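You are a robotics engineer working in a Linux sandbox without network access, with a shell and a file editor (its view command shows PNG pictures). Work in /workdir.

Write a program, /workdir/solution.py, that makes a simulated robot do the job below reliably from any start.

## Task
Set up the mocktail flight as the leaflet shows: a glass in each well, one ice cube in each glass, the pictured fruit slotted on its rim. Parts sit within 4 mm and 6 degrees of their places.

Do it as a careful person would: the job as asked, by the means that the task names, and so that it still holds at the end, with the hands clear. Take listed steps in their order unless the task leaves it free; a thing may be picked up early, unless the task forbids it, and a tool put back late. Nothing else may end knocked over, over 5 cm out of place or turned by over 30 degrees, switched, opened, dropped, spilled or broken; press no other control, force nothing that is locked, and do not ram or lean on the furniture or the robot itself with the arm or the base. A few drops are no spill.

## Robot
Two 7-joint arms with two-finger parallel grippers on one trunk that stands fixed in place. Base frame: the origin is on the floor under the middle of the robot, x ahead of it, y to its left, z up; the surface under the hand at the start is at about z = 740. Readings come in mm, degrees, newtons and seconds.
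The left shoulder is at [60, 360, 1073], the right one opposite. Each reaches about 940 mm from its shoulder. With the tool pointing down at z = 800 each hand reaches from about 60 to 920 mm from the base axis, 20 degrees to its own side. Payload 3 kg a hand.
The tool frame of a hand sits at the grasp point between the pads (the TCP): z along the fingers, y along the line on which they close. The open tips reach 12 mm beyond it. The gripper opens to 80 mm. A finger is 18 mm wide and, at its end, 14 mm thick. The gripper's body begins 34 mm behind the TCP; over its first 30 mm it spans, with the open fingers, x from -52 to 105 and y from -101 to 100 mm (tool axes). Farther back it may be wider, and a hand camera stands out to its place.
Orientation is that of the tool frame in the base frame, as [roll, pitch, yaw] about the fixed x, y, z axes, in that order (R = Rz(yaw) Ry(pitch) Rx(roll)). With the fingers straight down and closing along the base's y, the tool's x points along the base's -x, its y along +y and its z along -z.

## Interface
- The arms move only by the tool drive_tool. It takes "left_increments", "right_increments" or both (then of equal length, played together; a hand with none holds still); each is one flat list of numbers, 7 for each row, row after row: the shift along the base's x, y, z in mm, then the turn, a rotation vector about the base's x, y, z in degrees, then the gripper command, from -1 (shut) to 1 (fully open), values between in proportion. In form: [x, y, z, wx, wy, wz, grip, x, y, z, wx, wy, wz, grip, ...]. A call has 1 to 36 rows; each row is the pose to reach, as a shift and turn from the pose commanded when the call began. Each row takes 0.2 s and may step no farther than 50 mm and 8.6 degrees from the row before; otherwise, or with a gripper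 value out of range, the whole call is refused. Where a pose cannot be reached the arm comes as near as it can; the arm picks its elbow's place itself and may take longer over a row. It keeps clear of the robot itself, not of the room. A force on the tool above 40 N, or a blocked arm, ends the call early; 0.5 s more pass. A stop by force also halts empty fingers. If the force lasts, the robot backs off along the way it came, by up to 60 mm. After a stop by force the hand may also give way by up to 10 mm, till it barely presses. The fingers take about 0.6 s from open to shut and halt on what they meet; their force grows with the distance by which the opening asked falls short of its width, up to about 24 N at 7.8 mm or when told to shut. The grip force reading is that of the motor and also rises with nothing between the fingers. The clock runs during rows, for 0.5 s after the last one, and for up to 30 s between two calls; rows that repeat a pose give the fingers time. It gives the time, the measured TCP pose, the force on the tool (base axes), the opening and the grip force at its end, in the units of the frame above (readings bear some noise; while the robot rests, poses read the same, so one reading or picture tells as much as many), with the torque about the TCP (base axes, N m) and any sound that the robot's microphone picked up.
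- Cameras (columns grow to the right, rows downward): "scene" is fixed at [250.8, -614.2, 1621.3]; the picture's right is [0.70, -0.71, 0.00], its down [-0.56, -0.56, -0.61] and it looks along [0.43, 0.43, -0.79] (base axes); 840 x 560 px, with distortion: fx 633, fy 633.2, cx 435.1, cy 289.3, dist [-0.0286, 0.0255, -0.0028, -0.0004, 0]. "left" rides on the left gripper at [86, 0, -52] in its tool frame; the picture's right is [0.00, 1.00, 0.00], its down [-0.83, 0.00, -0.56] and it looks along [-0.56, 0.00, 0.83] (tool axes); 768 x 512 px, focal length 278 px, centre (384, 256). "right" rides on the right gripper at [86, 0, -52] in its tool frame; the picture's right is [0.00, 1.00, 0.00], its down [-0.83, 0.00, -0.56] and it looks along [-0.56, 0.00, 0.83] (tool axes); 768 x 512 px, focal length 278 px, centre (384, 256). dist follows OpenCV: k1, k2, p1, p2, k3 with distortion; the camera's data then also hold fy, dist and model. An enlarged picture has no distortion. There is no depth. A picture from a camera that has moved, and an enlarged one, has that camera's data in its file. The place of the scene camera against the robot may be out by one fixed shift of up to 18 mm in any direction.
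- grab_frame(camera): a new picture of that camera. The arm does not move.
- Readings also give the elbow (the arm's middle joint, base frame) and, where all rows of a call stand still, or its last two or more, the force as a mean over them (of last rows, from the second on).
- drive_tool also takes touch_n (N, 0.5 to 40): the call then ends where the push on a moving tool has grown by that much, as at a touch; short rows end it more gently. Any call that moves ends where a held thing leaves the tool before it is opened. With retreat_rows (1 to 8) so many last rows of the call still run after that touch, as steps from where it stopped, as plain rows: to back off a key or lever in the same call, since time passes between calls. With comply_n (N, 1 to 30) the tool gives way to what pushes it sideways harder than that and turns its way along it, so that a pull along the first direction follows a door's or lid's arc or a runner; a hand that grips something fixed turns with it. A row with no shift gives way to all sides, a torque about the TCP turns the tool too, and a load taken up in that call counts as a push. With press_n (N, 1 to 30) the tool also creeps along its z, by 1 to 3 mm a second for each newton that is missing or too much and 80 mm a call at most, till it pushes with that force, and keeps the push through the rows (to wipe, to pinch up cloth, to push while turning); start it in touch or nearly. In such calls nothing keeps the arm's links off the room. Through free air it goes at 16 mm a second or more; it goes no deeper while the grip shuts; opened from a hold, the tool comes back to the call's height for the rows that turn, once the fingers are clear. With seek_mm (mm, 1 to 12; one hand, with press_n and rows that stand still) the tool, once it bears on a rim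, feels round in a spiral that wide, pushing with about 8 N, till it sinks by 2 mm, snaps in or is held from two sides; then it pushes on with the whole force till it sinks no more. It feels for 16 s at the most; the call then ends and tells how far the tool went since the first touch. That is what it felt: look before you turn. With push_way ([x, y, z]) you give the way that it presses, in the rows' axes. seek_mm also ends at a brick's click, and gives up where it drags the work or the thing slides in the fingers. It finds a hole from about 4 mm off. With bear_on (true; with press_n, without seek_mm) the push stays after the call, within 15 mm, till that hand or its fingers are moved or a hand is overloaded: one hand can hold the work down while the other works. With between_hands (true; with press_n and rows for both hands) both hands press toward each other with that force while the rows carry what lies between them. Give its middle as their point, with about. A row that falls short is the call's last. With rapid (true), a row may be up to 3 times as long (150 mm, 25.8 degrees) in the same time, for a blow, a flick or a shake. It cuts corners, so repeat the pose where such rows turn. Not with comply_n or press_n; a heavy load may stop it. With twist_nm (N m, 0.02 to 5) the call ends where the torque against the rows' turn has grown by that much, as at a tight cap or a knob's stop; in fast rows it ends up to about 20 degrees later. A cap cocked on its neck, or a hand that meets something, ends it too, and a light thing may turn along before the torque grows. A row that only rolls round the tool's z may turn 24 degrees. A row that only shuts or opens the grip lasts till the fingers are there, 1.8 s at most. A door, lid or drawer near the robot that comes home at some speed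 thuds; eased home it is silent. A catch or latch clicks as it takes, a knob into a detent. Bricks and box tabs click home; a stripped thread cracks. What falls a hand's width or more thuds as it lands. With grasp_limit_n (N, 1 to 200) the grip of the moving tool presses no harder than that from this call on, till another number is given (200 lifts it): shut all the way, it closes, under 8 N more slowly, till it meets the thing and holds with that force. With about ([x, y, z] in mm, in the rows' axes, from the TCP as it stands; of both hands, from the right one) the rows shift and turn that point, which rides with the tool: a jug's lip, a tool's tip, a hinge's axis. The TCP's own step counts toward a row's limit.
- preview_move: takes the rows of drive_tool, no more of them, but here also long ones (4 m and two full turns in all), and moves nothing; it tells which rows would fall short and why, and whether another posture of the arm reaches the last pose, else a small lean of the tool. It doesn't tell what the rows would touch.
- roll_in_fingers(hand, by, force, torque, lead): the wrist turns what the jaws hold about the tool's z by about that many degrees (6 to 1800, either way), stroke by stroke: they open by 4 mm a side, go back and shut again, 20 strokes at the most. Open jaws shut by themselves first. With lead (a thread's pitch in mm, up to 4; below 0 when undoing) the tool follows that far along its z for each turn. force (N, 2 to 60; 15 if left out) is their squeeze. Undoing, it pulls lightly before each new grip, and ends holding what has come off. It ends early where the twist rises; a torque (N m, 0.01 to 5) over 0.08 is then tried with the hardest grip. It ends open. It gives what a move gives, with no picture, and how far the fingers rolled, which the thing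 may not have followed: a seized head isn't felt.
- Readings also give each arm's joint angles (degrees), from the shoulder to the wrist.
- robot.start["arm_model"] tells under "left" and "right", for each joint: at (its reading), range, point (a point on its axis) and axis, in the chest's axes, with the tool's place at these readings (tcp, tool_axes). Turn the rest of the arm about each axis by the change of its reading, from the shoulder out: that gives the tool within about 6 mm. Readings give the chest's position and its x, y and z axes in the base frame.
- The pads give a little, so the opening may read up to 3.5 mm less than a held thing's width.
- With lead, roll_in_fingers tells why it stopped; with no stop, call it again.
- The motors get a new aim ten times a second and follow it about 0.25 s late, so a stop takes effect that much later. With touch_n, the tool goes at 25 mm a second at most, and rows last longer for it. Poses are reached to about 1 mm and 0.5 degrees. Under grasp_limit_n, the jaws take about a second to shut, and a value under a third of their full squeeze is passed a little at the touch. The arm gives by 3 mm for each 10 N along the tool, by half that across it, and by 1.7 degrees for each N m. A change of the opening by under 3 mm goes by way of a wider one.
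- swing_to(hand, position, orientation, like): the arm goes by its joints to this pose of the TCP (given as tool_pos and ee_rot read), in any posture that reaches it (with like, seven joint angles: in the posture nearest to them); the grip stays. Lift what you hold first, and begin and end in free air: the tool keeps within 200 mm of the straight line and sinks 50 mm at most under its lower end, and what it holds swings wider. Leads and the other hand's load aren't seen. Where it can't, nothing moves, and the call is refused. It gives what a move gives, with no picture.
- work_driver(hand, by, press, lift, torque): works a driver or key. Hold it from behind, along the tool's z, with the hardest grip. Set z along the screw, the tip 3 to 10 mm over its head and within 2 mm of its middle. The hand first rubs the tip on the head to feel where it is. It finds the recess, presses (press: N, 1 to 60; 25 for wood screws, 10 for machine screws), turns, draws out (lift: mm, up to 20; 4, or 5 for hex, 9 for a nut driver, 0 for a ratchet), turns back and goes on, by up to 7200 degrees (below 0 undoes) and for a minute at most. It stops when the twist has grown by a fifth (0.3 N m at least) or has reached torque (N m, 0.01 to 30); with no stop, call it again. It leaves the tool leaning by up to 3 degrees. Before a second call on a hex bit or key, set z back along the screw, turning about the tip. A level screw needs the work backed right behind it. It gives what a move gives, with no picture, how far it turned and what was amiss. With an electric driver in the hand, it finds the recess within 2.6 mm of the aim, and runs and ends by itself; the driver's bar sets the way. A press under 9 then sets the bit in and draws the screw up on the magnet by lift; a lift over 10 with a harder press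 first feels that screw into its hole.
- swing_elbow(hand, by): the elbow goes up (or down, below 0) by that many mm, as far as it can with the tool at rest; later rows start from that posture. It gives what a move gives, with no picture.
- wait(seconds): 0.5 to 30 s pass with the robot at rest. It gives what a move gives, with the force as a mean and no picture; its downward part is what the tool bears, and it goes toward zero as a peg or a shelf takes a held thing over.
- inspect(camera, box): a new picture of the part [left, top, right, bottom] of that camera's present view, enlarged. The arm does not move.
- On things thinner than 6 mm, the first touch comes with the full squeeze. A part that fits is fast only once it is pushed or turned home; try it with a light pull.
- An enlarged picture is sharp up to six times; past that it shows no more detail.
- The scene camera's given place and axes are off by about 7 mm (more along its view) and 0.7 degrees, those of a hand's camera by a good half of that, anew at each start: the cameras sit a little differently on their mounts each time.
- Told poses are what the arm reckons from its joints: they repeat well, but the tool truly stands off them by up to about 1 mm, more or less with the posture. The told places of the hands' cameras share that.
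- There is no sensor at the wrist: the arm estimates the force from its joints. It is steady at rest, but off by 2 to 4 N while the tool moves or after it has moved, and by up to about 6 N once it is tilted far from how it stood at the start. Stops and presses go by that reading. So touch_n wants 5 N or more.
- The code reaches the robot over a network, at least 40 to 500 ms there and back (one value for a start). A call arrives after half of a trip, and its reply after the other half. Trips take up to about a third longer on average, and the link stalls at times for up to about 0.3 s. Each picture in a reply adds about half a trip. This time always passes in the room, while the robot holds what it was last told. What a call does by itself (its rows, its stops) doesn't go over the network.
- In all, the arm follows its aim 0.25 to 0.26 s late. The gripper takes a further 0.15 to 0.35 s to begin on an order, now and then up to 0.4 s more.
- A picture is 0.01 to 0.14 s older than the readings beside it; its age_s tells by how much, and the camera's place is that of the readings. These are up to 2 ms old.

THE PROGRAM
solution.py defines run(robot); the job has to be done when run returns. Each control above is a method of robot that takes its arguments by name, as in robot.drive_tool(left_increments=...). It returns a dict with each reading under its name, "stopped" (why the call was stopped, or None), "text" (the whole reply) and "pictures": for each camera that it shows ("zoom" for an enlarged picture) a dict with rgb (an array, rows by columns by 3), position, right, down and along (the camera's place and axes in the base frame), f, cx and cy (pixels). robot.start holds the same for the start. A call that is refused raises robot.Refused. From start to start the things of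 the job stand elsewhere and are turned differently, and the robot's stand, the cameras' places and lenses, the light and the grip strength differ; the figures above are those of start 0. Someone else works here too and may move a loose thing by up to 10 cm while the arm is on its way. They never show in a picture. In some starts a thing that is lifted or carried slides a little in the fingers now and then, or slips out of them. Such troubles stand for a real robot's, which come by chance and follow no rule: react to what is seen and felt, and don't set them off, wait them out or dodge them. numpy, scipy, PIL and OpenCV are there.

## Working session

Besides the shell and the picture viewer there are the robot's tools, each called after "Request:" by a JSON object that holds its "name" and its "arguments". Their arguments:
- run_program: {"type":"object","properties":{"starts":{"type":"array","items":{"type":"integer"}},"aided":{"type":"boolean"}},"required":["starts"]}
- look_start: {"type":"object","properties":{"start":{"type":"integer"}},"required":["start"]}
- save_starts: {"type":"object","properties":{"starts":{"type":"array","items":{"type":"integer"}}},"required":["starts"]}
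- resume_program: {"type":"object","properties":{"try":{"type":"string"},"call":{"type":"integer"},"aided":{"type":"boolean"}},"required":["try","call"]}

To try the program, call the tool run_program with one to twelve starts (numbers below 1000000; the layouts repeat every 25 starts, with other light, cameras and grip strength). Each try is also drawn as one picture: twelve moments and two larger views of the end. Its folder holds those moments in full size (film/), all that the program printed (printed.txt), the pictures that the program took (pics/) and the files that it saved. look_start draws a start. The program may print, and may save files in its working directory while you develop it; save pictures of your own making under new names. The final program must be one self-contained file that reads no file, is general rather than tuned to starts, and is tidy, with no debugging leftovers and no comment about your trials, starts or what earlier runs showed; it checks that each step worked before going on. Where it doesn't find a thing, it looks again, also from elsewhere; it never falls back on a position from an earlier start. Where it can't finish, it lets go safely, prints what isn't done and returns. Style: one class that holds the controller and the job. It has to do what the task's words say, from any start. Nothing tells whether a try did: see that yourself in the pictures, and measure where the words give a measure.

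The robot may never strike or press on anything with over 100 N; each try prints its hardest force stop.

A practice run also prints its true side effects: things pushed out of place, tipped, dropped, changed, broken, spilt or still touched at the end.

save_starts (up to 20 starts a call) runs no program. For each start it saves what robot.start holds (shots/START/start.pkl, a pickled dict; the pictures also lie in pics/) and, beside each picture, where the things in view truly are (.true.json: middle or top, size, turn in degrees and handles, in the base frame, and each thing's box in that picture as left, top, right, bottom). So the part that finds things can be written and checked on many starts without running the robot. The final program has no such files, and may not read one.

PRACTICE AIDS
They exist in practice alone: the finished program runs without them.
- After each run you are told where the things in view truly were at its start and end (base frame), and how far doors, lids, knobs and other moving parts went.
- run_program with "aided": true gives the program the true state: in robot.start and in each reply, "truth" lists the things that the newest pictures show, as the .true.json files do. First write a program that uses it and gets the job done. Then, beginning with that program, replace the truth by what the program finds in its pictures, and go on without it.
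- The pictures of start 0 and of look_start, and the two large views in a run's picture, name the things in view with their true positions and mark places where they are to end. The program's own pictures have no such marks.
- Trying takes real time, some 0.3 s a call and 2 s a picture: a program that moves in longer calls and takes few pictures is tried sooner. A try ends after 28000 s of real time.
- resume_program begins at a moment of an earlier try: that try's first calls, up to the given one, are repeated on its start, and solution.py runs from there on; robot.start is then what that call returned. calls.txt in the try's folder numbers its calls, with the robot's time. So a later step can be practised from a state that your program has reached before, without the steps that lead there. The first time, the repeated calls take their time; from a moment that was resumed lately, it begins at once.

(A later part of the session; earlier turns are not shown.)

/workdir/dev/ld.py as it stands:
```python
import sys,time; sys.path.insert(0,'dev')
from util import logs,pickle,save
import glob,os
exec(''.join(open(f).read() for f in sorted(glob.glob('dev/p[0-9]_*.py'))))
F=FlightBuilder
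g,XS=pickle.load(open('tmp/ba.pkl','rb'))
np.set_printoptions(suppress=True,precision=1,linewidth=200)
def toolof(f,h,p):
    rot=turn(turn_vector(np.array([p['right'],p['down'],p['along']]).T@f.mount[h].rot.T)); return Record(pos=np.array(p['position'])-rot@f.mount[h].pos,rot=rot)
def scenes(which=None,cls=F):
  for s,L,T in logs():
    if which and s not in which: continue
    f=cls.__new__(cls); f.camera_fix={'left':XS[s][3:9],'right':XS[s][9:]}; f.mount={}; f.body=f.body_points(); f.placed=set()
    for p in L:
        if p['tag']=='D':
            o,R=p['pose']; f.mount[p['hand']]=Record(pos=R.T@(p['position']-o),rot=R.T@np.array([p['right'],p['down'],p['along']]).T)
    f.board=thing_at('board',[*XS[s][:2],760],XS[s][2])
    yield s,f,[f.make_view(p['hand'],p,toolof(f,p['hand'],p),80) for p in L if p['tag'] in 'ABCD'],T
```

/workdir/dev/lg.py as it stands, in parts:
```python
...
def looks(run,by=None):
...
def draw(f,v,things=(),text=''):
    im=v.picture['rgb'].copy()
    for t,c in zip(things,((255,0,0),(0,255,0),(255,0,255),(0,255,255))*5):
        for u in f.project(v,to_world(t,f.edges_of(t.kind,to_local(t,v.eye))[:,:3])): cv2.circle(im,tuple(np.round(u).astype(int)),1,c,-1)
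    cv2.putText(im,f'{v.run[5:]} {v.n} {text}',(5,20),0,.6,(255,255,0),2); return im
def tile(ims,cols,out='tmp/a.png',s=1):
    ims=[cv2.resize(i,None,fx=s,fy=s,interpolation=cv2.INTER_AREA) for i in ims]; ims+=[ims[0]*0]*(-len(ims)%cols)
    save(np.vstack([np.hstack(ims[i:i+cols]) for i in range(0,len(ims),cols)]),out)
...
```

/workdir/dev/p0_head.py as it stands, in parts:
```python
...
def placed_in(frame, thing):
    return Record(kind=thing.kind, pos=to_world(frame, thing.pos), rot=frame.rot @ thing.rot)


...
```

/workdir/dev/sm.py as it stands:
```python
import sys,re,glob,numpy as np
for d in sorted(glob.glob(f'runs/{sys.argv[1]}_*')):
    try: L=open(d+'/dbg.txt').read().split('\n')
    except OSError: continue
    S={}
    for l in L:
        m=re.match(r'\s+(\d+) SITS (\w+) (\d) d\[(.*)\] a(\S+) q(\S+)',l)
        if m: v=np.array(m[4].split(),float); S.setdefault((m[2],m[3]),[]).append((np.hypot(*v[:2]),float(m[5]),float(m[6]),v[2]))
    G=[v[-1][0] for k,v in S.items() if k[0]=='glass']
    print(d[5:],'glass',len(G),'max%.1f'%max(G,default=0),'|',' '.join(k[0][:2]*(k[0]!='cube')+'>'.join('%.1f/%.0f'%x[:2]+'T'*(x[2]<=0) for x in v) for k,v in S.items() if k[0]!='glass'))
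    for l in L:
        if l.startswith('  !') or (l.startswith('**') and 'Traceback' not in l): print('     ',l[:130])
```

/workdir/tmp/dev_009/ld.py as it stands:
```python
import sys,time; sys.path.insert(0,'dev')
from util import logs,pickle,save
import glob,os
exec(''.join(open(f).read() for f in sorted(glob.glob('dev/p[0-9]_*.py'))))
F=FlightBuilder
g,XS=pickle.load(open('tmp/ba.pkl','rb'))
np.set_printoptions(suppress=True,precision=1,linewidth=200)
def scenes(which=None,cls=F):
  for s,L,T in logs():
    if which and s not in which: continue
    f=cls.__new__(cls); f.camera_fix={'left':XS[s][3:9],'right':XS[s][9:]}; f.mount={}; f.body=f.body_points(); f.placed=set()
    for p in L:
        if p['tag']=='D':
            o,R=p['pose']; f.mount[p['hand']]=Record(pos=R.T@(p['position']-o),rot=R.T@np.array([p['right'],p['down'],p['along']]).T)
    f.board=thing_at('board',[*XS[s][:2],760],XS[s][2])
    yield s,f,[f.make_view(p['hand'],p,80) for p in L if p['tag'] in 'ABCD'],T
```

Request:
{"name": "run_program", "arguments": {"starts": [50,51,52,53,54,55,57,58,59,60,62,63]}}

```text
start 50: the program ran to its end; ended at 1187 s after 552 calls; force stops 0; side effects: none; picture: runs/016_start50/film.png
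truly, at the start (base frame, mm): flight board middle [838.0, -40.0, 750.0], turned 82.0 degrees; tasting glass middle [663.0, 301.0, 777.0], turned -66.0 degrees; small ice cube middle [894.0, -488.0, 750.0], turned 145.0 degrees; lime wheel middle [688.0, -123.0, 785.0], turned -94.0 degrees; tasting glass middle [674.0, 108.0, 777.0], turned 98.0 degrees; small ice cube middle [831.0, -488.0, 750.0], turned 46.0 degrees; watermelon wedge middle [616.0, -119.0, 782.0], turned -94.0 degrees; tasting glass middle [570.0, 438.0, 777.0], turned -34.0 degrees; small ice cube middle [544.0, -202.0, 750.0], turned 111.0 degrees; lemon wheel middle [677.0, -293.0, 785.0], turned -94.0 degrees; tasting glass middle [670.0, 210.0, 777.0], turned 64.0 degrees; small ice cube middle [642.0, -416.0, 754.0], turned 94.0 degrees; kiwi slice middle [611.0, -203.0, 785.0], turned -94.0 degrees; tasting glass middle [621.0, 5.0, 777.0], turned -15.0 degrees; small ice cube middle [622.0, -561.0, 750.0], turned -29.0 degrees; orange wheel middle [606.0, -288.0, 785.0], turned -94.0 degrees
truly, at the end (base frame, mm): flight board middle [838.0, -40.0, 750.0], turned 82.0 degrees; tasting glass middle [854.0, 217.0, 789.0], turned -57.0 degrees; small ice cube middle [857.0, 216.0, 773.0], turned 173.0 degrees; lime wheel middle [796.0, -195.0, 824.0], turned -98.0 degrees; tasting glass middle [805.0, -132.0, 789.0], turned 74.0 degrees; small ice cube middle [841.0, 132.0, 773.0], turned 82.0 degrees; tasting glass middle [830.0, 42.0, 789.0], turned -101.0 degrees; small ice cube middle [792.0, -218.0, 773.0], turned 84.0 degrees; tasting glass middle [793.0, -218.0, 789.0], turned -37.0 degrees; orange wheel middle [847.0, 155.0, 824.0], turned -99.0 degrees; tasting glass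 middle [842.0, 131.0, 789.0], turned -103.0 degrees; pineapple wedge middle [858.0, 241.0, 821.0], turned -98.0 degrees; ice plate middle [650.0, -455.0, 746.0], turned 0.0 degrees; garnish holder middle [647.0, -206.0, 764.0], turned -94.0 degrees
cube for well 1: none is to be seen
The flight is set up.

start 51: the program ran to its end; ended at 1006 s after 518 calls; force stops 0; side effects: none; picture: runs/016_start51/film.png
truly, at the start (base frame, mm): flight board middle [848.0, 88.0, 750.0], turned -99.0 degrees; tasting glass middle [548.0, 75.0, 777.0], turned 140.0 degrees; small ice cube middle [783.0, -521.0, 750.0], turned -63.0 degrees; lime wheel middle [672.0, -155.0, 785.0], turned -88.0 degrees; tasting glass middle [632.0, 0.0, 777.0], turned -87.0 degrees; small ice cube middle [544.0, -261.0, 750.0], turned -115.0 degrees; watermelon wedge middle [600.0, -158.0, 782.0], turned -88.0 degrees; tasting glass middle [594.0, 441.0, 777.0], turned -81.0 degrees; small ice cube middle [629.0, -587.0, 750.0], turned -98.0 degrees; lemon wheel middle [679.0, -325.0, 785.0], turned -88.0 degrees; tasting glass middle [690.0, 147.0, 777.0], turned 42.0 degrees; small ice cube middle [746.0, -366.0, 750.0], turned 139.0 degrees; kiwi slice middle [604.0, -243.0, 785.0], turned -88.0 degrees; tasting glass middle [685.0, 257.0, 777.0], turned -161.0 degrees; small ice cube middle [749.0, -314.0, 750.0], turned 45.0 degrees; orange wheel middle [607.0, -328.0, 785.0], turned -88.0 degrees
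truly, at the end (base frame, mm): flight board middle [848.0, 88.0, 750.0], turned -99.0 degrees; tasting glass middle [854.0, 4.0, 789.0], turned 122.0 degrees; lime wheel middle [894.0, 241.0, 824.0], turned -99.0 degrees; tasting glass middle [825.0, -171.0, 789.0], turned -102.0 degrees; watermelon wedge middle [879.0, 156.0, 821.0], turned -99.0 degrees; tasting glass middle [883.0, 179.0, 789.0], turned -94.0 degrees; lemon wheel middle [866.0, 67.0, 824.0], turned -97.0 degrees; tasting glass middle [839.0, -83.0, 789.0], turned 24.0 degrees; small ice cube middle [841.0, -82.0, 773.0], turned -98.0 degrees; kiwi slice middle [851.0, -20.0, 824.0], turned -99.0 degrees; tasting glass middle [897.0, 265.0, 789.0], turned -161.0 degrees; small ice cube middle [826.0, -171.0, 773.0], turned 174.0 degrees; orange wheel middle [837.0, -107.0, 824.0], turned -100.0 degrees; tasting glass middle [867.0, 91.0, 789.0], turned -90.0 degrees; pineapple wedge middle [821.0, -194.0, 821.0], turned -100.0 degrees; ice plate middle [650.0, -455.0, 746.0], turned 0.0 degrees
cube for well 3: the cube is not where it was
The flight is set up.

start 52: the program ran to its end; ended at 890 s after 469 calls; force stops 0; side effects: none; picture: runs/016_start52/film.png
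truly, at the start (base frame, mm): flight board middle [809.0, 46.0, 750.0], turned -92.0 degrees; tasting glass middle [679.0, 63.0, 777.0], turned -172.0 degrees; small ice cube middle [859.0, -441.0, 750.0], turned 107.0 degrees; lime wheel middle [663.0, -45.0, 785.0], turned -95.0 degrees; tasting glass middle [608.0, 163.0, 777.0], turned 14.0 degrees; small ice cube middle [582.0, -489.0, 750.0], turned 92.0 degrees; watermelon wedge middle [591.0, -40.0, 782.0], turned -95.0 degrees; tasting glass middle [563.0, 359.0, 777.0], turned 108.0 degrees; small ice cube middle [690.0, -531.0, 750.0], turned 58.0 degrees; lemon wheel middle [650.0, -215.0, 785.0], turned -95.0 degrees; tasting glass middle [826.0, 470.0, 777.0], turned -162.0 degrees; small ice cube middle [582.0, -398.0, 754.0], turned 49.0 degrees; kiwi slice middle [584.0, -124.0, 785.0], turned -95.0 degrees; tasting glass middle [590.0, 249.0, 777.0], turned -156.0 degrees; small ice cube middle [528.0, -302.0, 750.0], turned 109.0 degrees; orange wheel middle [578.0, -209.0, 785.0], turned -95.0 degrees
truly, at the end (base frame, mm): flight board middle [809.0, 46.0, 750.0], turned -92.0 degrees; tasting glass middle [821.0, -124.0, 789.0], turned 170.0 degrees; small ice cube middle [821.0, -123.0, 773.0], turned 178.0 degrees; lime wheel middle [836.0, 204.0, 824.0], turned -92.0 degrees; tasting glass middle [818.0, -212.0, 789.0], turned -20.0 degrees; watermelon wedge middle [831.0, 116.0, 821.0], turned -92.0 degrees; tasting glass middle [834.0, 228.0, 789.0], turned 66.0 degrees; lemon wheel middle [827.0, 28.0, 824.0], turned -92.0 degrees; tasting glass middle [828.0, 52.0, 789.0], turned 166.0 degrees; small ice cube middle [818.0, -212.0, 773.0], turned 88.0 degrees; kiwi slice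 middle [824.0, -60.0, 824.0], turned -92.0 degrees; tasting glass middle [825.0, -36.0, 789.0], turned 174.0 degrees; orange wheel middle [822.0, -148.0, 824.0], turned -92.0 degrees; tasting glass middle [832.0, 140.0, 789.0], turned 86.0 degrees; pineapple wedge middle [817.0, -235.0, 821.0], turned -91.0 degrees; ice plate middle [650.0, -355.0, 746.0], turned 0.0 degrees
glass for well 2: the glass is not where it was
The flight is set up.

start 53: the program ran to its end; ended at 1095 s after 547 calls; force stops 0; side effects: none; picture: runs/016_start53/film.png
truly, at the start (base frame, mm): flight board middle [870.0, 144.0, 750.0], turned -83.0 degrees; tasting glass middle [721.0, 409.0, 777.0], turned -91.0 degrees; small ice cube middle [636.0, 70.0, 750.0], turned -92.0 degrees; lime wheel middle [721.0, -5.0, 785.0], turned -90.0 degrees; tasting glass middle [636.0, 403.0, 777.0], turned -72.0 degrees; small ice cube middle [587.0, -373.0, 750.0], turned 19.0 degrees; watermelon wedge middle [649.0, -5.0, 782.0], turned -90.0 degrees; tasting glass middle [614.0, 138.0, 777.0], turned -8.0 degrees; small ice cube middle [593.0, -160.0, 750.0], turned -11.0 degrees; lemon wheel middle [721.0, -175.0, 785.0], turned -90.0 degrees; tasting glass middle [701.0, 314.0, 777.0], turned -18.0 degrees; small ice cube middle [803.0, -234.0, 750.0], turned 66.0 degrees; kiwi slice middle [649.0, -90.0, 785.0], turned -90.0 degrees; tasting glass middle [709.0, 102.0, 777.0], turned 43.0 degrees; small ice cube middle [912.0, -258.0, 750.0], turned -11.0 degrees; orange wheel middle [649.0, -175.0, 785.0], turned -90.0 degrees
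truly, at the end (base frame, mm): flight board middle [841.0, 144.0, 750.0], turned -82.0 degrees; tasting glass middle [857.0, 153.0, 789.0], turned -109.0 degrees; lime wheel middle [838.0, 305.0, 824.0], turned -82.0 degrees; tasting glass middle [845.0, 240.0, 789.0], turned -84.0 degrees; watermelon wedge middle [849.0, 217.0, 821.0], turned -82.0 degrees; tasting glass middle [896.0, -110.0, 789.0], turned -2.0 degrees; lemon wheel middle [863.0, 130.0, 824.0], turned -82.0 degrees; tasting glass middle [833.0, 329.0, 789.0], turned -18.0 degrees; small ice cube middle [896.0, -109.0, 773.0], turned 98.0 degrees; kiwi slice middle [874.0, 41.0, 824.0], turned -78.0 degrees; tasting glass middle [885.0, -21.0, 789.0], turned 68.0 degrees; orange wheel middle [889.0, -45.0, 824.0], turned -81.0 degrees; tasting glass middle [870.0, 65.0, 789.0], turned 105.0 degrees; small ice cube middle [884.0, -21.0, 773.0], turned 7.0 degrees; pineapple wedge middle [900.0, -133.0, 821.0], turned -82.0 degrees; ice plate middle [711.0, -324.0, 746.0], turned 4.0 degrees
glass for well 5: the glass is not where it was
cube for well 6: it lies badly in the fingers
The flight is set up.

start 54: the program ran to its end; ended at 1248 s after 565 calls; force stops 0; side effects: none; picture: runs/016_start54/film.png
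truly, at the start (base frame, mm): flight board middle [866.0, -115.0, 750.0], turned 85.0 degrees; tasting glass middle [662.0, 18.0, 777.0], turned 157.0 degrees; small ice cube middle [618.0, -524.0, 750.0], turned -163.0 degrees; lime wheel middle [700.0, -92.0, 785.0], turned -91.0 degrees; tasting glass middle [697.0, 442.0, 777.0], turned -136.0 degrees; small ice cube middle [559.0, -191.0, 750.0], turned 6.0 degrees; watermelon wedge middle [628.0, -90.0, 782.0], turned -91.0 degrees; tasting glass middle [734.0, 271.0, 777.0], turned 91.0 degrees; small ice cube middle [631.0, -450.0, 754.0], turned -105.0 degrees; lemon wheel middle [695.0, -262.0, 785.0], turned -91.0 degrees; tasting glass middle [579.0, 17.0, 777.0], turned 30.0 degrees; small ice cube middle [596.0, -359.0, 754.0], turned 20.0 degrees; kiwi slice middle [626.0, -175.0, 785.0], turned -91.0 degrees; tasting glass middle [623.0, 337.0, 777.0], turned -160.0 degrees; small ice cube middle [854.0, -545.0, 750.0], turned -24.0 degrees; orange wheel middle [624.0, -260.0, 785.0], turned -91.0 degrees
truly, at the end (base frame, mm): flight board middle [866.0, -115.0, 750.0], turned 85.0 degrees; tasting glass middle [829.0, -294.0, 789.0], turned 127.0 degrees; lime wheel middle [698.0, -91.0, 785.0], turned -95.0 degrees; tasting glass middle [862.0, 56.0, 789.0], turned -154.0 degrees; small ice cube middle [579.0, -179.0, 750.0], turned 32.0 degrees; watermelon wedge middle [628.0, -91.0, 782.0], turned -91.0 degrees; tasting glass middle [854.0, -31.0, 789.0], turned 55.0 degrees; lemon wheel middle [697.0, -262.0, 785.0], turned -91.0 degrees; tasting glass middle [837.0, -206.0, 789.0], turned 7.0 degrees; kiwi slice middle [627.0, -175.0, 785.0], turned -91.0 degrees; tasting glass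 middle [871.0, 143.0, 789.0], turned -172.0 degrees; orange wheel middle [631.0, -260.0, 785.0], turned -85.0 degrees; tasting glass middle [845.0, -119.0, 789.0], turned 54.0 degrees; pineapple wedge middle [699.0, -177.0, 782.0], turned -91.0 degrees; garnish holder middle [663.0, -176.0, 764.0], turned -91.0 degrees; ice plate middle [680.0, -412.0, 746.0], turned -15.0 degrees
cube for well 3: the cube slipped out of the fingers
cube for well 3: the right hand did not get there (out of reach)
cube for well 1: none is to be seen
cube for well 1: it lies badly in the fingers
cube for well 1: the right hand did not get there (stopped in row 5 (right hand): the force on the tool changed by as much as was asked; the commanded pose now lies on the row's line, as far along as the tool got)
cube for well 1: the right hand did not get there (stopped in row 5 (right hand): the force on the tool changed by as much as was asked; the commanded pose now lies on the row's line, as far along as the tool got)
Traceback (most recent call last):
  File "solution.py", line 1503, in run
    f.build()
    ~~~~~~~^^
  File "solution.py", line 1398, in build
    self.attempt(f"{kind} for well {index + 1}", self.serve, kind, index)
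    ~~~~~~~~~~~~^^^^^^^^^^^^^^^^^^^^^^^^^^^^^^^^^^^^^^^^^^^^^^^^^^^^^^^^^
  File "solution.py", line 1294, in attempt
    self.recover()
    ~~~~~~~~~~~~^^
  File "solution.py", line 1493, in recover
    if s.troubles > s.CAP: raise KeyError("too many troubles")
                           ^^^^^^^^^^^^^^^^^^^^^^^^^^^^^^^^^^^
KeyError: 'too many troubles'

start 55: the program ran to its end; ended at 1028 s after 494 calls; force stops 0; side effects: none; picture: runs/016_start55/film.png
truly, at the start (base frame, mm): flight board middle [800.0, -13.0, 750.0], turned -90.0 degrees; tasting glass middle [756.0, 378.0, 777.0], turned -64.0 degrees; small ice cube middle [569.0, -509.0, 750.0], turned -53.0 degrees; lime wheel middle [692.0, -124.0, 785.0], turned -91.0 degrees; tasting glass middle [647.0, 391.0, 777.0], turned -66.0 degrees; small ice cube middle [599.0, -579.0, 750.0], turned -62.0 degrees; watermelon wedge middle [620.0, -122.0, 782.0], turned -91.0 degrees; tasting glass middle [641.0, 475.0, 777.0], turned -174.0 degrees; small ice cube middle [793.0, -430.0, 750.0], turned -137.0 degrees; lemon wheel middle [689.0, -294.0, 785.0], turned -91.0 degrees; tasting glass middle [592.0, 216.0, 777.0], turned -37.0 degrees; small ice cube middle [547.0, -353.0, 750.0], turned 132.0 degrees; kiwi slice middle [618.0, -207.0, 785.0], turned -91.0 degrees; tasting glass middle [663.0, -40.0, 777.0], turned 175.0 degrees; small ice cube middle [934.0, -395.0, 750.0], turned 156.0 degrees; orange wheel middle [617.0, -292.0, 785.0], turned -91.0 degrees
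truly, at the end (base frame, mm): flight board middle [800.0, -13.0, 750.0], turned -90.0 degrees; tasting glass middle [819.0, 83.0, 789.0], turned -88.0 degrees; lime wheel middle [818.0, 146.0, 824.0], turned -90.0 degrees; tasting glass middle [818.0, -5.0, 789.0], turned -64.0 degrees; watermelon wedge middle [819.0, 59.0, 821.0], turned -90.0 degrees; tasting glass middle [818.0, 170.0, 789.0], turned 162.0 degrees; lemon wheel middle [820.0, -29.0, 824.0], turned -88.0 degrees; tasting glass middle [819.0, -94.0, 789.0], turned -62.0 degrees; kiwi slice middle [819.0, -118.0, 824.0], turned -90.0 degrees; tasting glass middle [819.0, -269.0, 789.0], turned 157.0 degrees; small ice cube middle [951.0, -394.0, 750.0], turned 180.0 degrees; orange wheel middle [820.0, -206.0, 824.0], turned -90.0 degrees; tasting glass middle [818.0, -182.0, 789.0], turned 74.0 degrees; small ice cube middle [818.0, -183.0, 773.0], turned 90.0 degrees; pineapple wedge middle [819.0, -293.0, 821.0], turned -90.0 degrees; ice plate middle [658.0, -413.0, 746.0], turned -3.0 degrees
cube for well 6: it lies badly in the fingers
cube for well 6: no hand has room and reach for it
cube for well 6: no hand has room and reach for it
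cube for well 6: no hand has room and reach for it
Not done: cube for well 6.

start 57: the program ran to its end; ended at 1502 s after 705 calls; force stops 0; side effects: kiwi garnish broken; picture: runs/016_start57/film.png
truly, at the start (base frame, mm): flight board middle [863.0, 9.0, 750.0], turned -97.0 degrees; tasting glass middle [677.0, 229.0, 777.0], turned 89.0 degrees; small ice cube middle [816.0, -440.0, 750.0], turned 94.0 degrees; lime wheel middle [677.0, -68.0, 785.0], turned -104.0 degrees; tasting glass middle [586.0, 387.0, 777.0], turned 44.0 degrees; small ice cube middle [557.0, -479.0, 750.0], turned -130.0 degrees; watermelon wedge middle [607.0, -50.0, 782.0], turned -104.0 degrees; tasting glass middle [870.0, 402.0, 777.0], turned 125.0 degrees; small ice cube middle [631.0, -479.0, 750.0], turned -44.0 degrees; lemon wheel middle [636.0, -233.0, 785.0], turned -104.0 degrees; tasting glass middle [732.0, 379.0, 777.0], turned 51.0 degrees; small ice cube middle [680.0, -396.0, 754.0], turned 40.0 degrees; kiwi slice middle [586.0, -133.0, 785.0], turned -104.0 degrees; tasting glass middle [617.0, 102.0, 777.0], turned -9.0 degrees; small ice cube middle [772.0, -367.0, 750.0], turned -50.0 degrees; orange wheel middle [566.0, -215.0, 785.0], turned -104.0 degrees
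truly, at the end (base frame, mm): flight board middle [850.0, 8.0, 750.0], turned -98.0 degrees; tasting glass middle [857.0, -75.0, 789.0], turned 68.0 degrees; small ice cube middle [895.0, 185.0, 773.0], turned 81.0 degrees; lime wheel middle [893.0, 160.0, 824.0], turned -99.0 degrees; tasting glass middle [895.0, 184.0, 789.0], turned 14.0 degrees; small ice cube middle [870.0, 12.0, 773.0], turned -99.0 degrees; watermelon wedge middle [880.0, 75.0, 821.0], turned -96.0 degrees; tasting glass middle [882.0, 99.0, 789.0], turned 113.0 degrees; small ice cube middle [882.0, 99.0, 773.0], turned -8.0 degrees; lemon wheel middle [867.0, -12.0, 824.0], turned -99.0 degrees; tasting glass middle [871.0, 12.0, 789.0], turned 23.0 degrees; small ice cube middle [832.0, -251.0, 773.0], turned -8.0 degrees; kiwi slice middle [853.0, -99.0, 824.0], turned -97.0 degrees; tasting glass middle [831.0, -251.0, 789.0], turned -39.0 degrees; small ice cube middle [857.0, -76.0, 773.0], turned 79.0 degrees; orange wheel middle [841.0, -187.0, 824.0], turned -98.0 degrees
cube for well 6: it lies badly in the fingers
kiwi for well 4: the fingers missed the kiwi
last look at well 4: the fingers missed the kiwi
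last look at well 4: the fingers missed the kiwi
The flight is set up.

start 58: the program ran to its end; ended at 1214 s after 610 calls; force stops 0; side effects: none; picture: runs/016_start58/film.png
truly, at the start (base frame, mm): flight board middle [841.0, -23.0, 750.0], turned 101.0 degrees; tasting glass middle [663.0, 32.0, 777.0], turned -113.0 degrees; small ice cube middle [540.0, -462.0, 750.0], turned 20.0 degrees; lime wheel middle [660.0, -188.0, 785.0], turned -94.0 degrees; tasting glass middle [560.0, 181.0, 777.0], turned 177.0 degrees; small ice cube middle [796.0, -414.0, 750.0], turned -143.0 degrees; watermelon wedge middle [589.0, -183.0, 782.0], turned -94.0 degrees; tasting glass middle [665.0, 273.0, 777.0], turned 10.0 degrees; small ice cube middle [679.0, -544.0, 754.0], turned 53.0 degrees; lemon wheel middle [649.0, -357.0, 785.0], turned -94.0 degrees; tasting glass middle [601.0, -67.0, 777.0], turned 96.0 degrees; small ice cube middle [778.0, -502.0, 750.0], turned -42.0 degrees; kiwi slice middle [583.0, -268.0, 785.0], turned -94.0 degrees; tasting glass middle [663.0, 136.0, 777.0], turned 155.0 degrees; small ice cube middle [523.0, -308.0, 750.0], turned 92.0 degrees; orange wheel middle [578.0, -353.0, 785.0], turned -94.0 degrees
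truly, at the end (base frame, mm): flight board middle [841.0, -23.0, 750.0], turned 101.0 degrees; tasting glass middle [840.0, -120.0, 789.0], turned -131.0 degrees; lime wheel middle [855.0, -182.0, 824.0], turned -79.0 degrees; tasting glass middle [772.0, 227.0, 789.0], turned 166.0 degrees; watermelon wedge middle [836.0, -96.0, 821.0], turned -79.0 degrees; tasting glass middle [806.0, 54.0, 789.0], turned -4.0 degrees; lemon wheel middle [819.0, -10.0, 824.0], turned -79.0 degrees; tasting glass middle [823.0, -33.0, 789.0], turned 88.0 degrees; kiwi slice middle [801.0, 78.0, 824.0], turned -79.0 degrees; tasting glass middle [857.0, -206.0, 789.0], turned 125.0 degrees; small ice cube middle [772.0, 227.0, 773.0], turned 101.0 degrees; orange wheel middle [784.0, 164.0, 824.0], turned -76.0 degrees; tasting glass middle [789.0, 141.0, 789.0], turned 171.0 degrees; small ice cube middle [789.0, 140.0, 773.0], turned -168.0 degrees; pineapple wedge middle [767.0, 251.0, 821.0], turned -79.0 degrees; ice plate middle [650.0, -505.0, 746.0], turned 0.0 degrees
cube for well 5: the cube slipped out of the fingers
cube for well 3: the fingers missed the cube
kiwi for well 4: the kiwi slipped out of the fingers
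The flight is set up.

start 59: the program ran to its end; ended at 1374 s after 714 calls; force stops 0; side effects: none; picture: runs/016_start59/film.png
truly, at the start (base frame, mm): flight board middle [847.0, 96.0, 750.0], turned -81.0 degrees; tasting glass middle [593.0, 166.0, 777.0], turned 73.0 degrees; small ice cube middle [866.0, -518.0, 750.0], turned 142.0 degrees; lime wheel middle [681.0, -119.0, 785.0], turned -92.0 degrees; tasting glass middle [699.0, 267.0, 777.0], turned 5.0 degrees; small ice cube middle [643.0, -539.0, 750.0], turned 44.0 degrees; watermelon wedge middle [609.0, -116.0, 782.0], turned -92.0 degrees; tasting glass middle [654.0, 346.0, 777.0], turned 174.0 degrees; small ice cube middle [540.0, -532.0, 750.0], turned 135.0 degrees; lemon wheel middle [674.0, -289.0, 785.0], turned -92.0 degrees; tasting glass middle [578.0, 77.0, 777.0], turned -93.0 degrees; small ice cube middle [844.0, -336.0, 750.0], turned -2.0 degrees; kiwi slice middle [605.0, -201.0, 785.0], turned -92.0 degrees; tasting glass middle [650.0, -8.0, 777.0], turned -167.0 degrees; small ice cube middle [591.0, -537.0, 750.0], turned -54.0 degrees; orange wheel middle [602.0, -286.0, 785.0], turned -92.0 degrees
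truly, at the end (base frame, mm): flight board middle [832.0, 97.0, 750.0], turned -80.0 degrees; tasting glass middle [880.0, -68.0, 789.0], turned 67.0 degrees; small ice cube middle [897.0, -152.0, 774.0], turned 101.0 degrees; lime wheel middle [825.0, 257.0, 824.0], turned -80.0 degrees; tasting glass middle [849.0, 107.0, 789.0], turned -1.0 degrees; small ice cube middle [819.0, 280.0, 773.0], turned -80.0 degrees; watermelon wedge middle [838.0, 171.0, 821.0], turned -80.0 degrees; tasting glass middle [819.0, 280.0, 789.0], turned 168.0 degrees; lemon wheel middle [854.0, 83.0, 824.0], turned -80.0 degrees; tasting glass middle [895.0, -153.0, 789.0], turned -93.0 degrees; kiwi slice middle [869.0, -3.0, 824.0], turned -83.0 degrees; tasting glass middle [864.0, 21.0, 789.0], turned -149.0 degrees; small ice cube middle [833.0, 194.0, 773.0], turned -170.0 degrees; orange wheel middle [886.0, -91.0, 824.0], turned -79.0 degrees; tasting glass middle [834.0, 194.0, 789.0], turned -168.0 degrees; small ice cube middle [880.0, -68.0, 773.0], turned -80.0 degrees
cube for well 2: the cube slipped out of the fingers
cube for well 3: the cube is not where it was
kiwi for well 4: the kiwi slipped out of the fingers
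The flight is set up.

start 60: the program ran to its end; ended at 1469 s after 657 calls; force stops 0; side effects: none; picture: runs/016_start60/film.png
truly, at the start (base frame, mm): flight board middle [894.0, 150.0, 750.0], turned -89.0 degrees; tasting glass middle [665.0, 420.0, 777.0], turned -11.0 degrees; small ice cube middle [667.0, 58.0, 750.0], turned 132.0 degrees; lime wheel middle [721.0, -5.0, 785.0], turned -90.0 degrees; tasting glass middle [763.0, 204.0, 777.0], turned -66.0 degrees; small ice cube middle [594.0, -106.0, 750.0], turned 104.0 degrees; watermelon wedge middle [649.0, -5.0, 782.0], turned -90.0 degrees; tasting glass middle [772.0, 635.0, 777.0], turned -155.0 degrees; small ice cube middle [820.0, -361.0, 750.0], turned 38.0 degrees; lemon wheel middle [721.0, -175.0, 785.0], turned -90.0 degrees; tasting glass middle [749.0, 116.0, 777.0], turned 27.0 degrees; small ice cube middle [652.0, -432.0, 750.0], turned 4.0 degrees; kiwi slice middle [649.0, -90.0, 785.0], turned -90.0 degrees; tasting glass middle [660.0, 122.0, 777.0], turned -85.0 degrees; small ice cube middle [583.0, -322.0, 750.0], turned 169.0 degrees; orange wheel middle [649.0, -175.0, 785.0], turned -90.0 degrees
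truly, at the end (base frame, mm): flight board middle [854.0, 150.0, 750.0], turned -87.0 degrees; tasting glass middle [877.0, 70.0, 789.0], turned -23.0 degrees; lime wheel middle [721.0, -6.0, 785.0], turned -90.0 degrees; tasting glass middle [864.0, 334.0, 789.0], turned -57.0 degrees; small ice cube middle [594.0, -108.0, 750.0], turned 104.0 degrees; watermelon wedge middle [649.0, -6.0, 782.0], turned -90.0 degrees; tasting glass middle [867.0, 245.0, 789.0], turned 175.0 degrees; lemon wheel middle [721.0, -176.0, 785.0], turned -90.0 degrees; tasting glass middle [880.0, -19.0, 789.0], turned -42.0 degrees; small ice cube middle [883.0, -19.0, 773.0], turned -177.0 degrees; kiwi slice middle [649.0, -91.0, 785.0], turned -90.0 degrees; tasting glass middle [884.0, -106.0, 789.0], turned -78.0 degrees; orange wheel middle [649.0, -176.0, 785.0], turned -90.0 degrees; tasting glass middle [872.0, 158.0, 789.0], turned 177.0 degrees; pineapple wedge middle [721.0, -91.0, 782.0], turned -90.0 degrees; garnish holder middle [685.0, -91.0, 764.0], turned -90.0 degrees
glass for well 5: the glass is not where it was
cube for well 1: the cube slipped out of the fingers
cube for well 1: the board is not where it was
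cube for well 5: none is to be seen
cube for well 6: none is to be seen
cube for well 6: none is to be seen
Traceback (most recent call last):
  File "solution.py", line 1503, in run
    f.build()
    ~~~~~~~^^
  File "solution.py", line 1398, in build
    self.attempt(f"{kind} for well {index + 1}", self.serve, kind, index)
    ~~~~~~~~~~~~^^^^^^^^^^^^^^^^^^^^^^^^^^^^^^^^^^^^^^^^^^^^^^^^^^^^^^^^^
  File "solution.py", line 1294, in attempt
    self.recover()
    ~~~~~~~~~~~~^^
  File "solution.py", line 1493, in recover
    if s.troubles > s.CAP: raise KeyError("too many troubles")
                           ^^^^^^^^^^^^^^^^^^^^^^^^^^^^^^^^^^^
KeyError: 'too many troubles'

start 62: the program ran to its end; ended at 1054 s after 480 calls; force stops 0; side effects: none; picture: runs/016_start62/film.png
truly, at the start (base frame, mm): flight board middle [846.0, 17.0, 750.0], turned -86.0 degrees; tasting glass middle [689.0, 202.0, 777.0], turned -121.0 degrees; small ice cube middle [546.0, -254.0, 750.0], turned 178.0 degrees; lime wheel middle [684.0, -189.0, 785.0], turned -87.0 degrees; tasting glass middle [561.0, 293.0, 777.0], turned -179.0 degrees; small ice cube middle [895.0, -421.0, 750.0], turned -20.0 degrees; watermelon wedge middle [612.0, -192.0, 782.0], turned -87.0 degrees; tasting glass middle [669.0, 37.0, 777.0], turned -4.0 degrees; small ice cube middle [841.0, -464.0, 750.0], turned 177.0 degrees; lemon wheel middle [692.0, -359.0, 785.0], turned -87.0 degrees; tasting glass middle [643.0, -84.0, 777.0], turned 49.0 degrees; small ice cube middle [635.0, -675.0, 750.0], turned -156.0 degrees; kiwi slice middle [616.0, -277.0, 785.0], turned -87.0 degrees; tasting glass middle [616.0, 114.0, 777.0], turned -92.0 degrees; small ice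 cube middle [786.0, -590.0, 750.0], turned 119.0 degrees; orange wheel middle [620.0, -362.0, 785.0], turned -87.0 degrees
truly, at the end (base frame, mm): flight board middle [846.0, 17.0, 750.0], turned -86.0 degrees; tasting glass middle [858.0, 113.0, 789.0], turned 139.0 degrees; small ice cube middle [877.0, -150.0, 773.0], turned 4.0 degrees; tasting glass middle [877.0, -151.0, 789.0], turned -15.0 degrees; tasting glass middle [883.0, -238.0, 789.0], turned -122.0 degrees; small ice cube middle [884.0, -238.0, 773.0], turned -176.0 degrees; orange wheel middle [881.0, -175.0, 824.0], turned -86.0 degrees; tasting glass middle [852.0, 202.0, 789.0], turned 43.0 degrees; pineapple wedge middle [886.0, -262.0, 821.0], turned -86.0 degrees; ice plate middle [650.0, -505.0, 746.0], turned 0.0 degrees; garnish holder middle [652.0, -276.0, 764.0], turned -87.0 degrees
cube for well 4: the cube slipped out of the fingers
cube for well 4: the cube slipped out of the fingers
The flight is set up.

start 63: the program ran to its end; ended at 599 s after 278 calls; force stops 0; side effects: none; picture: runs/016_start63/film.png
truly, at the start (base frame, mm): flight board middle [869.0, -9.0, 750.0], turned -89.0 degrees; tasting glass middle [742.0, 25.0, 777.0], turned 30.0 degrees; small ice cube middle [563.0, -2.0, 750.0], turned 172.0 degrees; lime wheel middle [690.0, -96.0, 785.0], turned -84.0 degrees; tasting glass middle [590.0, 156.0, 777.0], turned 50.0 degrees; small ice cube middle [883.0, -380.0, 750.0], turned 10.0 degrees; watermelon wedge middle [619.0, -104.0, 782.0], turned -84.0 degrees; tasting glass middle [735.0, 242.0, 777.0], turned -94.0 degrees; small ice cube middle [824.0, -382.0, 750.0], turned -122.0 degrees; lemon wheel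 middle [708.0, -265.0, 785.0], turned -84.0 degrees; tasting glass middle [613.0, 341.0, 777.0], turned 66.0 degrees; small ice cube middle [556.0, -201.0, 750.0], turned 87.0 degrees; kiwi slice middle [627.0, -188.0, 785.0], turned -84.0 degrees; tasting glass middle [854.0, 364.0, 777.0], turned 112.0 degrees; small ice cube middle [712.0, -364.0, 754.0], turned -110.0 degrees; orange wheel middle [636.0, -273.0, 785.0], turned -84.0 degrees
truly, at the end (base frame, mm): flight board middle [869.0, -9.0, 750.0], turned -89.0 degrees; tasting glass middle [742.0, 25.0, 777.0], turned 30.0 degrees; small ice cube middle [563.0, -2.0, 750.0], turned 172.0 degrees; lime wheel middle [690.0, -96.0, 785.0], turned -84.0 degrees; tasting glass middle [590.0, 156.0, 777.0], turned 50.0 degrees; small ice cube middle [883.0, -380.0, 750.0], turned 10.0 degrees; watermelon wedge middle [619.0, -104.0, 782.0], turned -84.0 degrees; tasting glass middle [735.0, 242.0, 777.0], turned -94.0 degrees; small ice cube middle [824.0, -382.0, 750.0], turned -122.0 degrees; lemon wheel middle [708.0, -265.0, 785.0], turned -84.0 degrees; tasting glass middle [613.0, 341.0, 777.0], turned 66.0 degrees; small ice cube middle [556.0, -201.0, 750.0], turned 87.0 degrees; kiwi slice middle [627.0, -188.0, 785.0], turned -84.0 degrees; tasting glass middle [854.0, 364.0, 777.0], turned 112.0 degrees; small ice cube middle [712.0, -364.0, 754.0], turned -110.0 degrees; orange wheel middle [636.0, -273.0, 785.0], turned -84.0 degrees
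board: no hand has room and reach for it
board: no hand has room and reach for it
board: no hand has room and reach for it
board: no hand has room and reach for it
glass for well 6: no hand has room and reach for it
glass for well 6: no hand has room and reach for it
Traceback (most recent call last):
  File "solution.py", line 1503, in run
    f.build()
    ~~~~~~~^^
  File "solution.py", line 1398, in build
    self.attempt(f"{kind} for well {index + 1}", self.serve, kind, index)
    ~~~~~~~~~~~~^^^^^^^^^^^^^^^^^^^^^^^^^^^^^^^^^^^^^^^^^^^^^^^^^^^^^^^^^
  File "solution.py", line 1294, in attempt
    self.recover()
    ~~~~~~~~~~~~^^
  File "solution.py", line 1493, in recover
    if s.troubles > s.CAP: raise KeyError("too many troubles")
                           ^^^^^^^^^^^^^^^^^^^^^^^^^^^^^^^^^^^
KeyError: 'too many troubles'
```

```bash
cd /workdir; python3 dev/sm.py 016
```

```text
016_start50 glass 6 max1.4 | 3.9/14>2.4/14>2.5/-0 0.3/0 3.6/-9>0.7/-9>0.7/-0 0.5/-0 0.5/-0 0.4/-0 wa0.8/-0>0.0/-0 le0.1/-0>0.1/-0 li2.0/9>0.3/0>0.3/0 or1.6/1>1.6/1 ki1.1/5>0.4/-0>0.4/-0 pi0.4/-0>0.3/-0
      ** cube for well 1: none is to be seen
        !496 left [611.0, -202.7, 792.4] w39.7 stopped in row 3 (left hand): the held thing left the tool; the commanded pose is now the
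      ** The flight is set up.
016_start51 glass 6 max1.7 | 0.7/-0 0.9/0 0.8/0 0.7/0 3.5/-1>1.3/-1 1.2/-0 wa0.8/-1>0.8/-1 li1.9/0>1.9/0 le2.4/-3>2.5/-3 ki0.9/-0>0.8/-0 or1.7/0>1.8/0 pi0.3/0>4.2/0>0.5/1
      ** cube for well 3: the cube is not where it was
      ** The flight is set up.
016_start52 glass 6 max1.7 | 0.5/0 4.6/7T>1.3/7T>1.0/0T 0.7/-0 0.4/0 0.5/-0 0.6/-0 wa0.1/-0>0.1/-0 le2.4/-6>0.5/0>0.5/0 li2.5/-0>2.6/-0 or2.0/-0>2.0/-0 ki0.3/-0>0.3/-0 pi0.3/-1>0.4/-1
      ** glass for well 2: the glass is not where it was
      ** The flight is set up.
016_start53 glass 6 max1.6 | 0.7/0 0.9/0 0.3/0 0.9/0 1.3/34>0.7/1 0.1/0 wa0.8/0>0.8/0 li1.6/0>1.6/0 le2.0/0>2.0/0 or1.5/-0>1.5/-0 ki0.8/-4>0.8/-3 pi0.3/0>0.2/0
      ** glass for well 5: the glass is not where it was
      ** cube for well 6: it lies badly in the fingers
      ** The flight is set up.
016_start54 glass 6 max1.5 | 0.5/-1 1.0/-0 0.8/0 0.6/-0 1.2/-0
      ** cube for well 3: the cube slipped out of the fingers
      ** cube for well 3: the right hand did not get there (out of reach)
      ** cube for well 1: none is to be seen
      ** cube for well 1: it lies badly in the fingers
      ** cube for well 1: the right hand did not get there (stopped in row 5 (right hand): the force on the tool changed by as much as w
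      ** cube for well 1: the right hand did not get there (stopped in row 5 (right hand): the force on the tool changed by as much as w
016_start55 glass 6 max1.5 | 0.7/-0 0.7/-0 3.3/44>3.3/0 0.1/-0 0.9/-0 wa0.4/0>0.4/0 le1.6/-2>1.6/-2 li2.1/-4>0.2/-0>0.2/-0 or2.3/0>2.3/0 ki0.6/-5>0.4/-0>0.5/-0 pi0.3/-0>0.2/-0
      ** cube for well 6: it lies badly in the fingers
      ** cube for well 6: no hand has room and reach for it
      ** cube for well 6: no hand has room and reach for it
      ** cube for well 6: no hand has room and reach for it
      ** Not done: cube for well 6.
016_start57 glass 6 max1.5 | 0.4/0 0.1/0 4.1/21>0.2/21>0.3/-0 0.5/-0 2.8/7>2.7/0 1.5/0 wa0.8/-2>0.7/-2 le1.9/-1>0.5/0>0.5/0 li1.6/1>1.6/1 or2.4/-0>2.3/-2>0.6/-0 ki2.3/-4>2.5/-3>3.2/-3>3.1/-5>2.9/-8>2.2/-2 pi3.8/-0>0.7/1>0.7/1
      ** cube for well 6: it lies badly in the fingers
      ** kiwi for well 4: the fingers missed the kiwi
      ** last look at well 4: the fingers missed the kiwi
      ** last look at well 4: the fingers missed the kiwi
        !683 right [855.5, -97.0, 841.4] w35.0 stopped in row 6 (right hand): the held thing left the tool; the commanded pose is now th
      ** The flight is set up.
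016_start58 glass 6 max1.8 | 0.1/1 2.2/-35>2.5/-0>0.4/-0 4.1/2>1.4/2 3.3/4 1.6/-0 1.8/-3 wa0.7/0>0.6/0 le0.5/0>0.5/0 li2.2/-0>2.2/-0 or2.5/0>0.3/0>0.8/-3 ki3.9/-2>0.3/-1>3.8/-1>3.7/-1>3.9/-1>3.7/-0 pi1.3/-0>0.5/-0
        !158 right [860.5, -372.2, 796.6] w4.2 stopped in row 5 (right hand): the held thing left the tool; the commanded pose is now th
      ** cube for well 5: the cube slipped out of the fingers
      ** cube for well 3: the fingers missed the cube
        !491 left [582.4, -268.0, 827.9] w27.2 stopped in row 5 (left hand): the held thing left the tool; the commanded pose is now the
      ** kiwi for well 4: the kiwi slipped out of the fingers
      ** The flight is set up.
016_start59 glass 6 max1.8 | 0.3/0 0.2/0 0.9/-0 4.1/0>3.0/0 0.4/0 5.6/-0T>2.4/-1T wa0.5/0>0.6/0 le1.7/-5>0.7/-0>0.6/-0 li1.7/-0>1.7/-0 or2.5/-1>2.5/-1 ki0.5/3>0.4/3>0.2/3 pi0.9/-0>0.9/-0
        !209 right [728.3, -187.4, 860.7] w0.0 stopped in row 19 (right hand): the held thing left the tool; the commanded pose is now t
      ** cube for well 2: the cube slipped out of the fingers
      ** cube for well 3: the cube is not where it was
        !628 right [868.7, -3.2, 844.3] w39.4 stopped in row 2 (right hand): the held thing left the tool; the commanded pose is now the
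      ** kiwi for well 4: the kiwi slipped out of the fingers
      ** The flight is set up.
016_start60 glass 6 max1.4 | 4.2/2>0.6/4 0.4/0 0.7/0 0.2/0 3.4/-34>3.2/-0
      ** glass for well 5: the glass is not where it was
        !277 left [583.7, -322.6, 799.2] w14.0 stopped in row 5 (left hand): the held thing left the tool; the commanded pose is now the
      ** cube for well 1: the cube slipped out of the fingers
      ** cube for well 1: the board is not where it was
      ** cube for well 5: none is to be seen
      ** cube for well 6: none is to be seen
      ** cube for well 6: none is to be seen
016_start62 glass 6 max1.5 | 2.8/0 0.4/0 0.6/0 2.7/3 0.6/0 0.7/-0 wa0.7/0>0.8/0 li1.7/-1>1.7/-1 le0.7/0>0.4/0 ki0.4/-1>0.4/-1 or2.4/0>2.5/0 pi1.1/-0>1.1/-0
        !217 right [840.3, -463.9, 799.0] w0.9 stopped in row 2 (right hand): the held thing left the tool; the commanded pose is now th
      ** cube for well 4: the cube slipped out of the fingers
        !254 right [846.1, -433.4, 861.0] w5.1 stopped in row 8 (right hand): the held thing left the tool; the commanded pose is now th
      ** cube for well 4: the cube slipped out of the fingers
      ** The flight is set up.
016_start63 glass 0 max0.0 | 
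      ** board: no hand has room and reach for it
      ** board: no hand has room and reach for it
      ** board: no hand has room and reach for it
      ** board: no hand has room and reach for it
      ** glass for well 6: no hand has room and reach for it
      ** glass for well 6: no hand has room and reach for it
```

```bash
cd /workdir; for s in 53 55 57; do echo == $s; grep -B16 -m1 "lies badly" runs/016_start$s/dbg.txt | awk '/PICK_UP/{p=1} p' | cut -c1-130; done; cat > tmp/q.py <<'E'
exec(open('dev/lg.py').read())
import re
ims=[]
for s in (53,55,57,54):
    L=open(f'runs/016_start{s}/dbg.txt').read().split('\n'); i=[k for k,l in enumerate(L) if 'lies badly' in l][0]; n=int(L[i-1].split()[0])
    V=[(f,v) for f,v in looks(f'016_start{s}',list(range(n-14,n+1)))][-3:]
    for f,v in V: ims.append(draw(f,v,[placed_in(v.tool,f.held[v.hand])] if f.held[v.hand] else []))
tile(ims,3,s=.6)
E
python3 tmp/q.py
```

```text
== 53
344 t689 PICK_UP cube [ 803. -234.  750.] right h-89 t0 rise7 c4.3
  346 spot cube q1.00 s1.00 [ 802.7 -234.5  751.6] y-113.8 l0.0 moved[-0.2 -0.8  1.6]
  346 spot cube q0.97 s1.00 [ 802.6 -236.5  754.9] y-114.6 l90.0 moved[-0.3 -2.8  4.9]
  348 spot cube q1.00 s1.00 [ 802.9 -234.   751.3] y156.0 l0.0 moved[ 0.2  0.5 -0.4]
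  348 spot cube q1.00 s1.00 [ 803.  -234.5  751.6] y-114.9 l90.0 moved[ 0.3 -0.  -0.1]
  w21.7 q[ 16.  63.  -9.  67.  11.  51. -86.]
  354 look_at_load cube q0.67 s0.39 [650.3 150.1 769.3] y-0.4 l1.4 moved[ 0.1  0.1 -0.9]
  354 look_at_load cube q0.67 s0.39 [650.  150.1 769.1] y-0.4 l0.3 moved[-0.2  0.1 -1.1]
  354 look_at_load cube q0.67 s0.39 [650.3 150.1 769.3] y-0.4 l1.4 moved[ 0.1  0.1 -0.9]
  354 look_at_load cube q0.67 s0.39 [650.  150.1 769.1] y-0.4 l0.3 moved[-0.2  0.1 -1.1]
  354 look_at_load cube q0.67 s0.39 [649.  150.1 768.3] y-0.4 l0.8 moved[-1.2  0.1  4.2]
  354 look_at_load cube q0.67 s0.39 [649.4 150.1 768.6] y-0.4 l0.3 moved[-0.8  0.1  4.4]
  354 look_at_load cube q0.19 s0.47 [642.8 150.1 760.8] y-0.7 l0.7 moved[-7.4  0.1  2.6]
  354 look_at_load cube q0.23 s0.46 [642.9 150.3 760.9] y0.1 l0.3 moved[-7.3  0.3  2.7]
** cube for well 6: it lies badly in the fingers
== 55
238 t479 PICK_UP cube [ 933. -394.  750.] right h0 t34 rise10 c5.1
  240 spot cube q1.00 s1.00 [ 934.4 -394.7  751.9] y-113.8 l0.0 moved[ 1.  -0.3  1.9]
  240 spot cube q0.76 s1.00 [ 935.7 -394.9  756.2] y-119.9 l90.0 moved[ 2.3 -0.5  6.2]
  242 spot cube q1.00 s1.00 [ 934.5 -394.7  752. ] y156.3 l0.0 moved[ 0.2 -0.   0.1]
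  242 spot cube q0.76 s1.00 [ 936.2 -394.9  756. ] y-119.0 l90.0 moved[ 1.8 -0.2  4.1]
  w21.8 q[  -5.   82.    5.   43.   -5.   21. -182.]
  248 look_at_load cube q0.52 s0.55 [ 812.9 -272.2  843.5] y-0.2 l3.0 moved[-5.9 -1.5 -5.8]
  248 look_at_load cube q0.57 s0.59 [ 812.7 -272.3  843.2] y-0.4 l0.0 moved[-6.  -1.6 -6.2]
  248 look_at_load cube q0.54 s0.61 [ 827.  -270.6  854.1] y0.2 l1.4 moved[8.3 0.1 4.7]
  248 look_at_load cube q0.59 s0.60 [ 827.3 -270.7  854.5] y-0.2 l0.0 moved[8.6 0.  5.2]
  248 look_at_load cube q0.57 s0.59 [ 811.7 -272.1  841.6] y-0.6 l1.2 moved[-7.  -1.4 -1.7]
  248 look_at_load cube q0.57 s0.59 [ 811.4 -272.   841.2] y-0.4 l0.0 moved[-7.3 -1.3 -2.2]
  248 look_at_load cube q0.75 s0.84 [ 828.6 -274.7  839.6] y5.3 l3.8 moved[ 9.9 -4.   2.3]
  248 look_at_load cube q0.65 s0.82 [ 828.4 -275.1  839.5] y4.2 l0.0 moved[ 9.6 -4.4  2.2]
** cube for well 6: it lies badly in the fingers
== 57
365 t750 PICK_UP cube [ 680. -395.  754.] right h-74 t29 rise10 c6.0
  367 spot cube q1.00 s1.00 [ 680.5 -396.2  755.7] y-50.6 l0.0 moved[ 0.2 -1.4  1.7]
  367 spot cube q0.78 s1.00 [ 681.  -397.6  759.9] y45.8 l90.0 moved[ 0.6 -2.7  5.9]
  369 spot cube q1.00 s1.00 [ 680.7 -396.7  755.3] y-140.7 l0.0 moved[ 0.1 -0.4 -0.4]
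  369 spot cube q0.88 s1.00 [ 681.3 -398.2  759.8] y-52.4 l90.0 moved[ 0.7 -1.9  4. ]
  w21.3 q[  51.   60.  -49.  112.   28.   25. -112.]
  375 look_at_load cube q0.60 s0.38 [ 832.  -249.9  853.1] y-9.6 l1.1 moved[-0.2 -0.4  4. ]
  375 look_at_load cube q0.63 s0.38 [ 832.1 -250.1  853.4] y-9.8 l0.3 moved[-0.1 -0.6  4.2]
  375 look_at_load cube q0.50 s0.45 [ 824.5 -247.5  849.8] y-7.6 l0.5 moved[-7.6  2.   0.7]
  375 look_at_load cube q0.54 s0.47 [ 824.9 -247.5  850. ] y-7.1 l0.3 moved[-7.2  2.   0.9]
  375 look_at_load cube q0.58 s0.81 [ 840.6 -246.5  844.9] y-12.2 l2.9 moved[8.5 3.  1.7]
  375 look_at_load cube q0.58 s0.81 [ 840.9 -246.5  845.1] y-13.6 l0.3 moved[8.7 3.  2. ]
  375 look_at_load cube q0.55 s0.81 [ 838.7 -256.   836.7] y-4.9 l1.4 moved[ 6.5 -6.5 -0.4]
  375 look_at_load cube q0.55 s0.81 [ 838.6 -256.2  836.7] y-4.6 l0.3 moved[ 6.4 -6.7 -0.4]
** cube for well 6: it lies badly in the fingers
```

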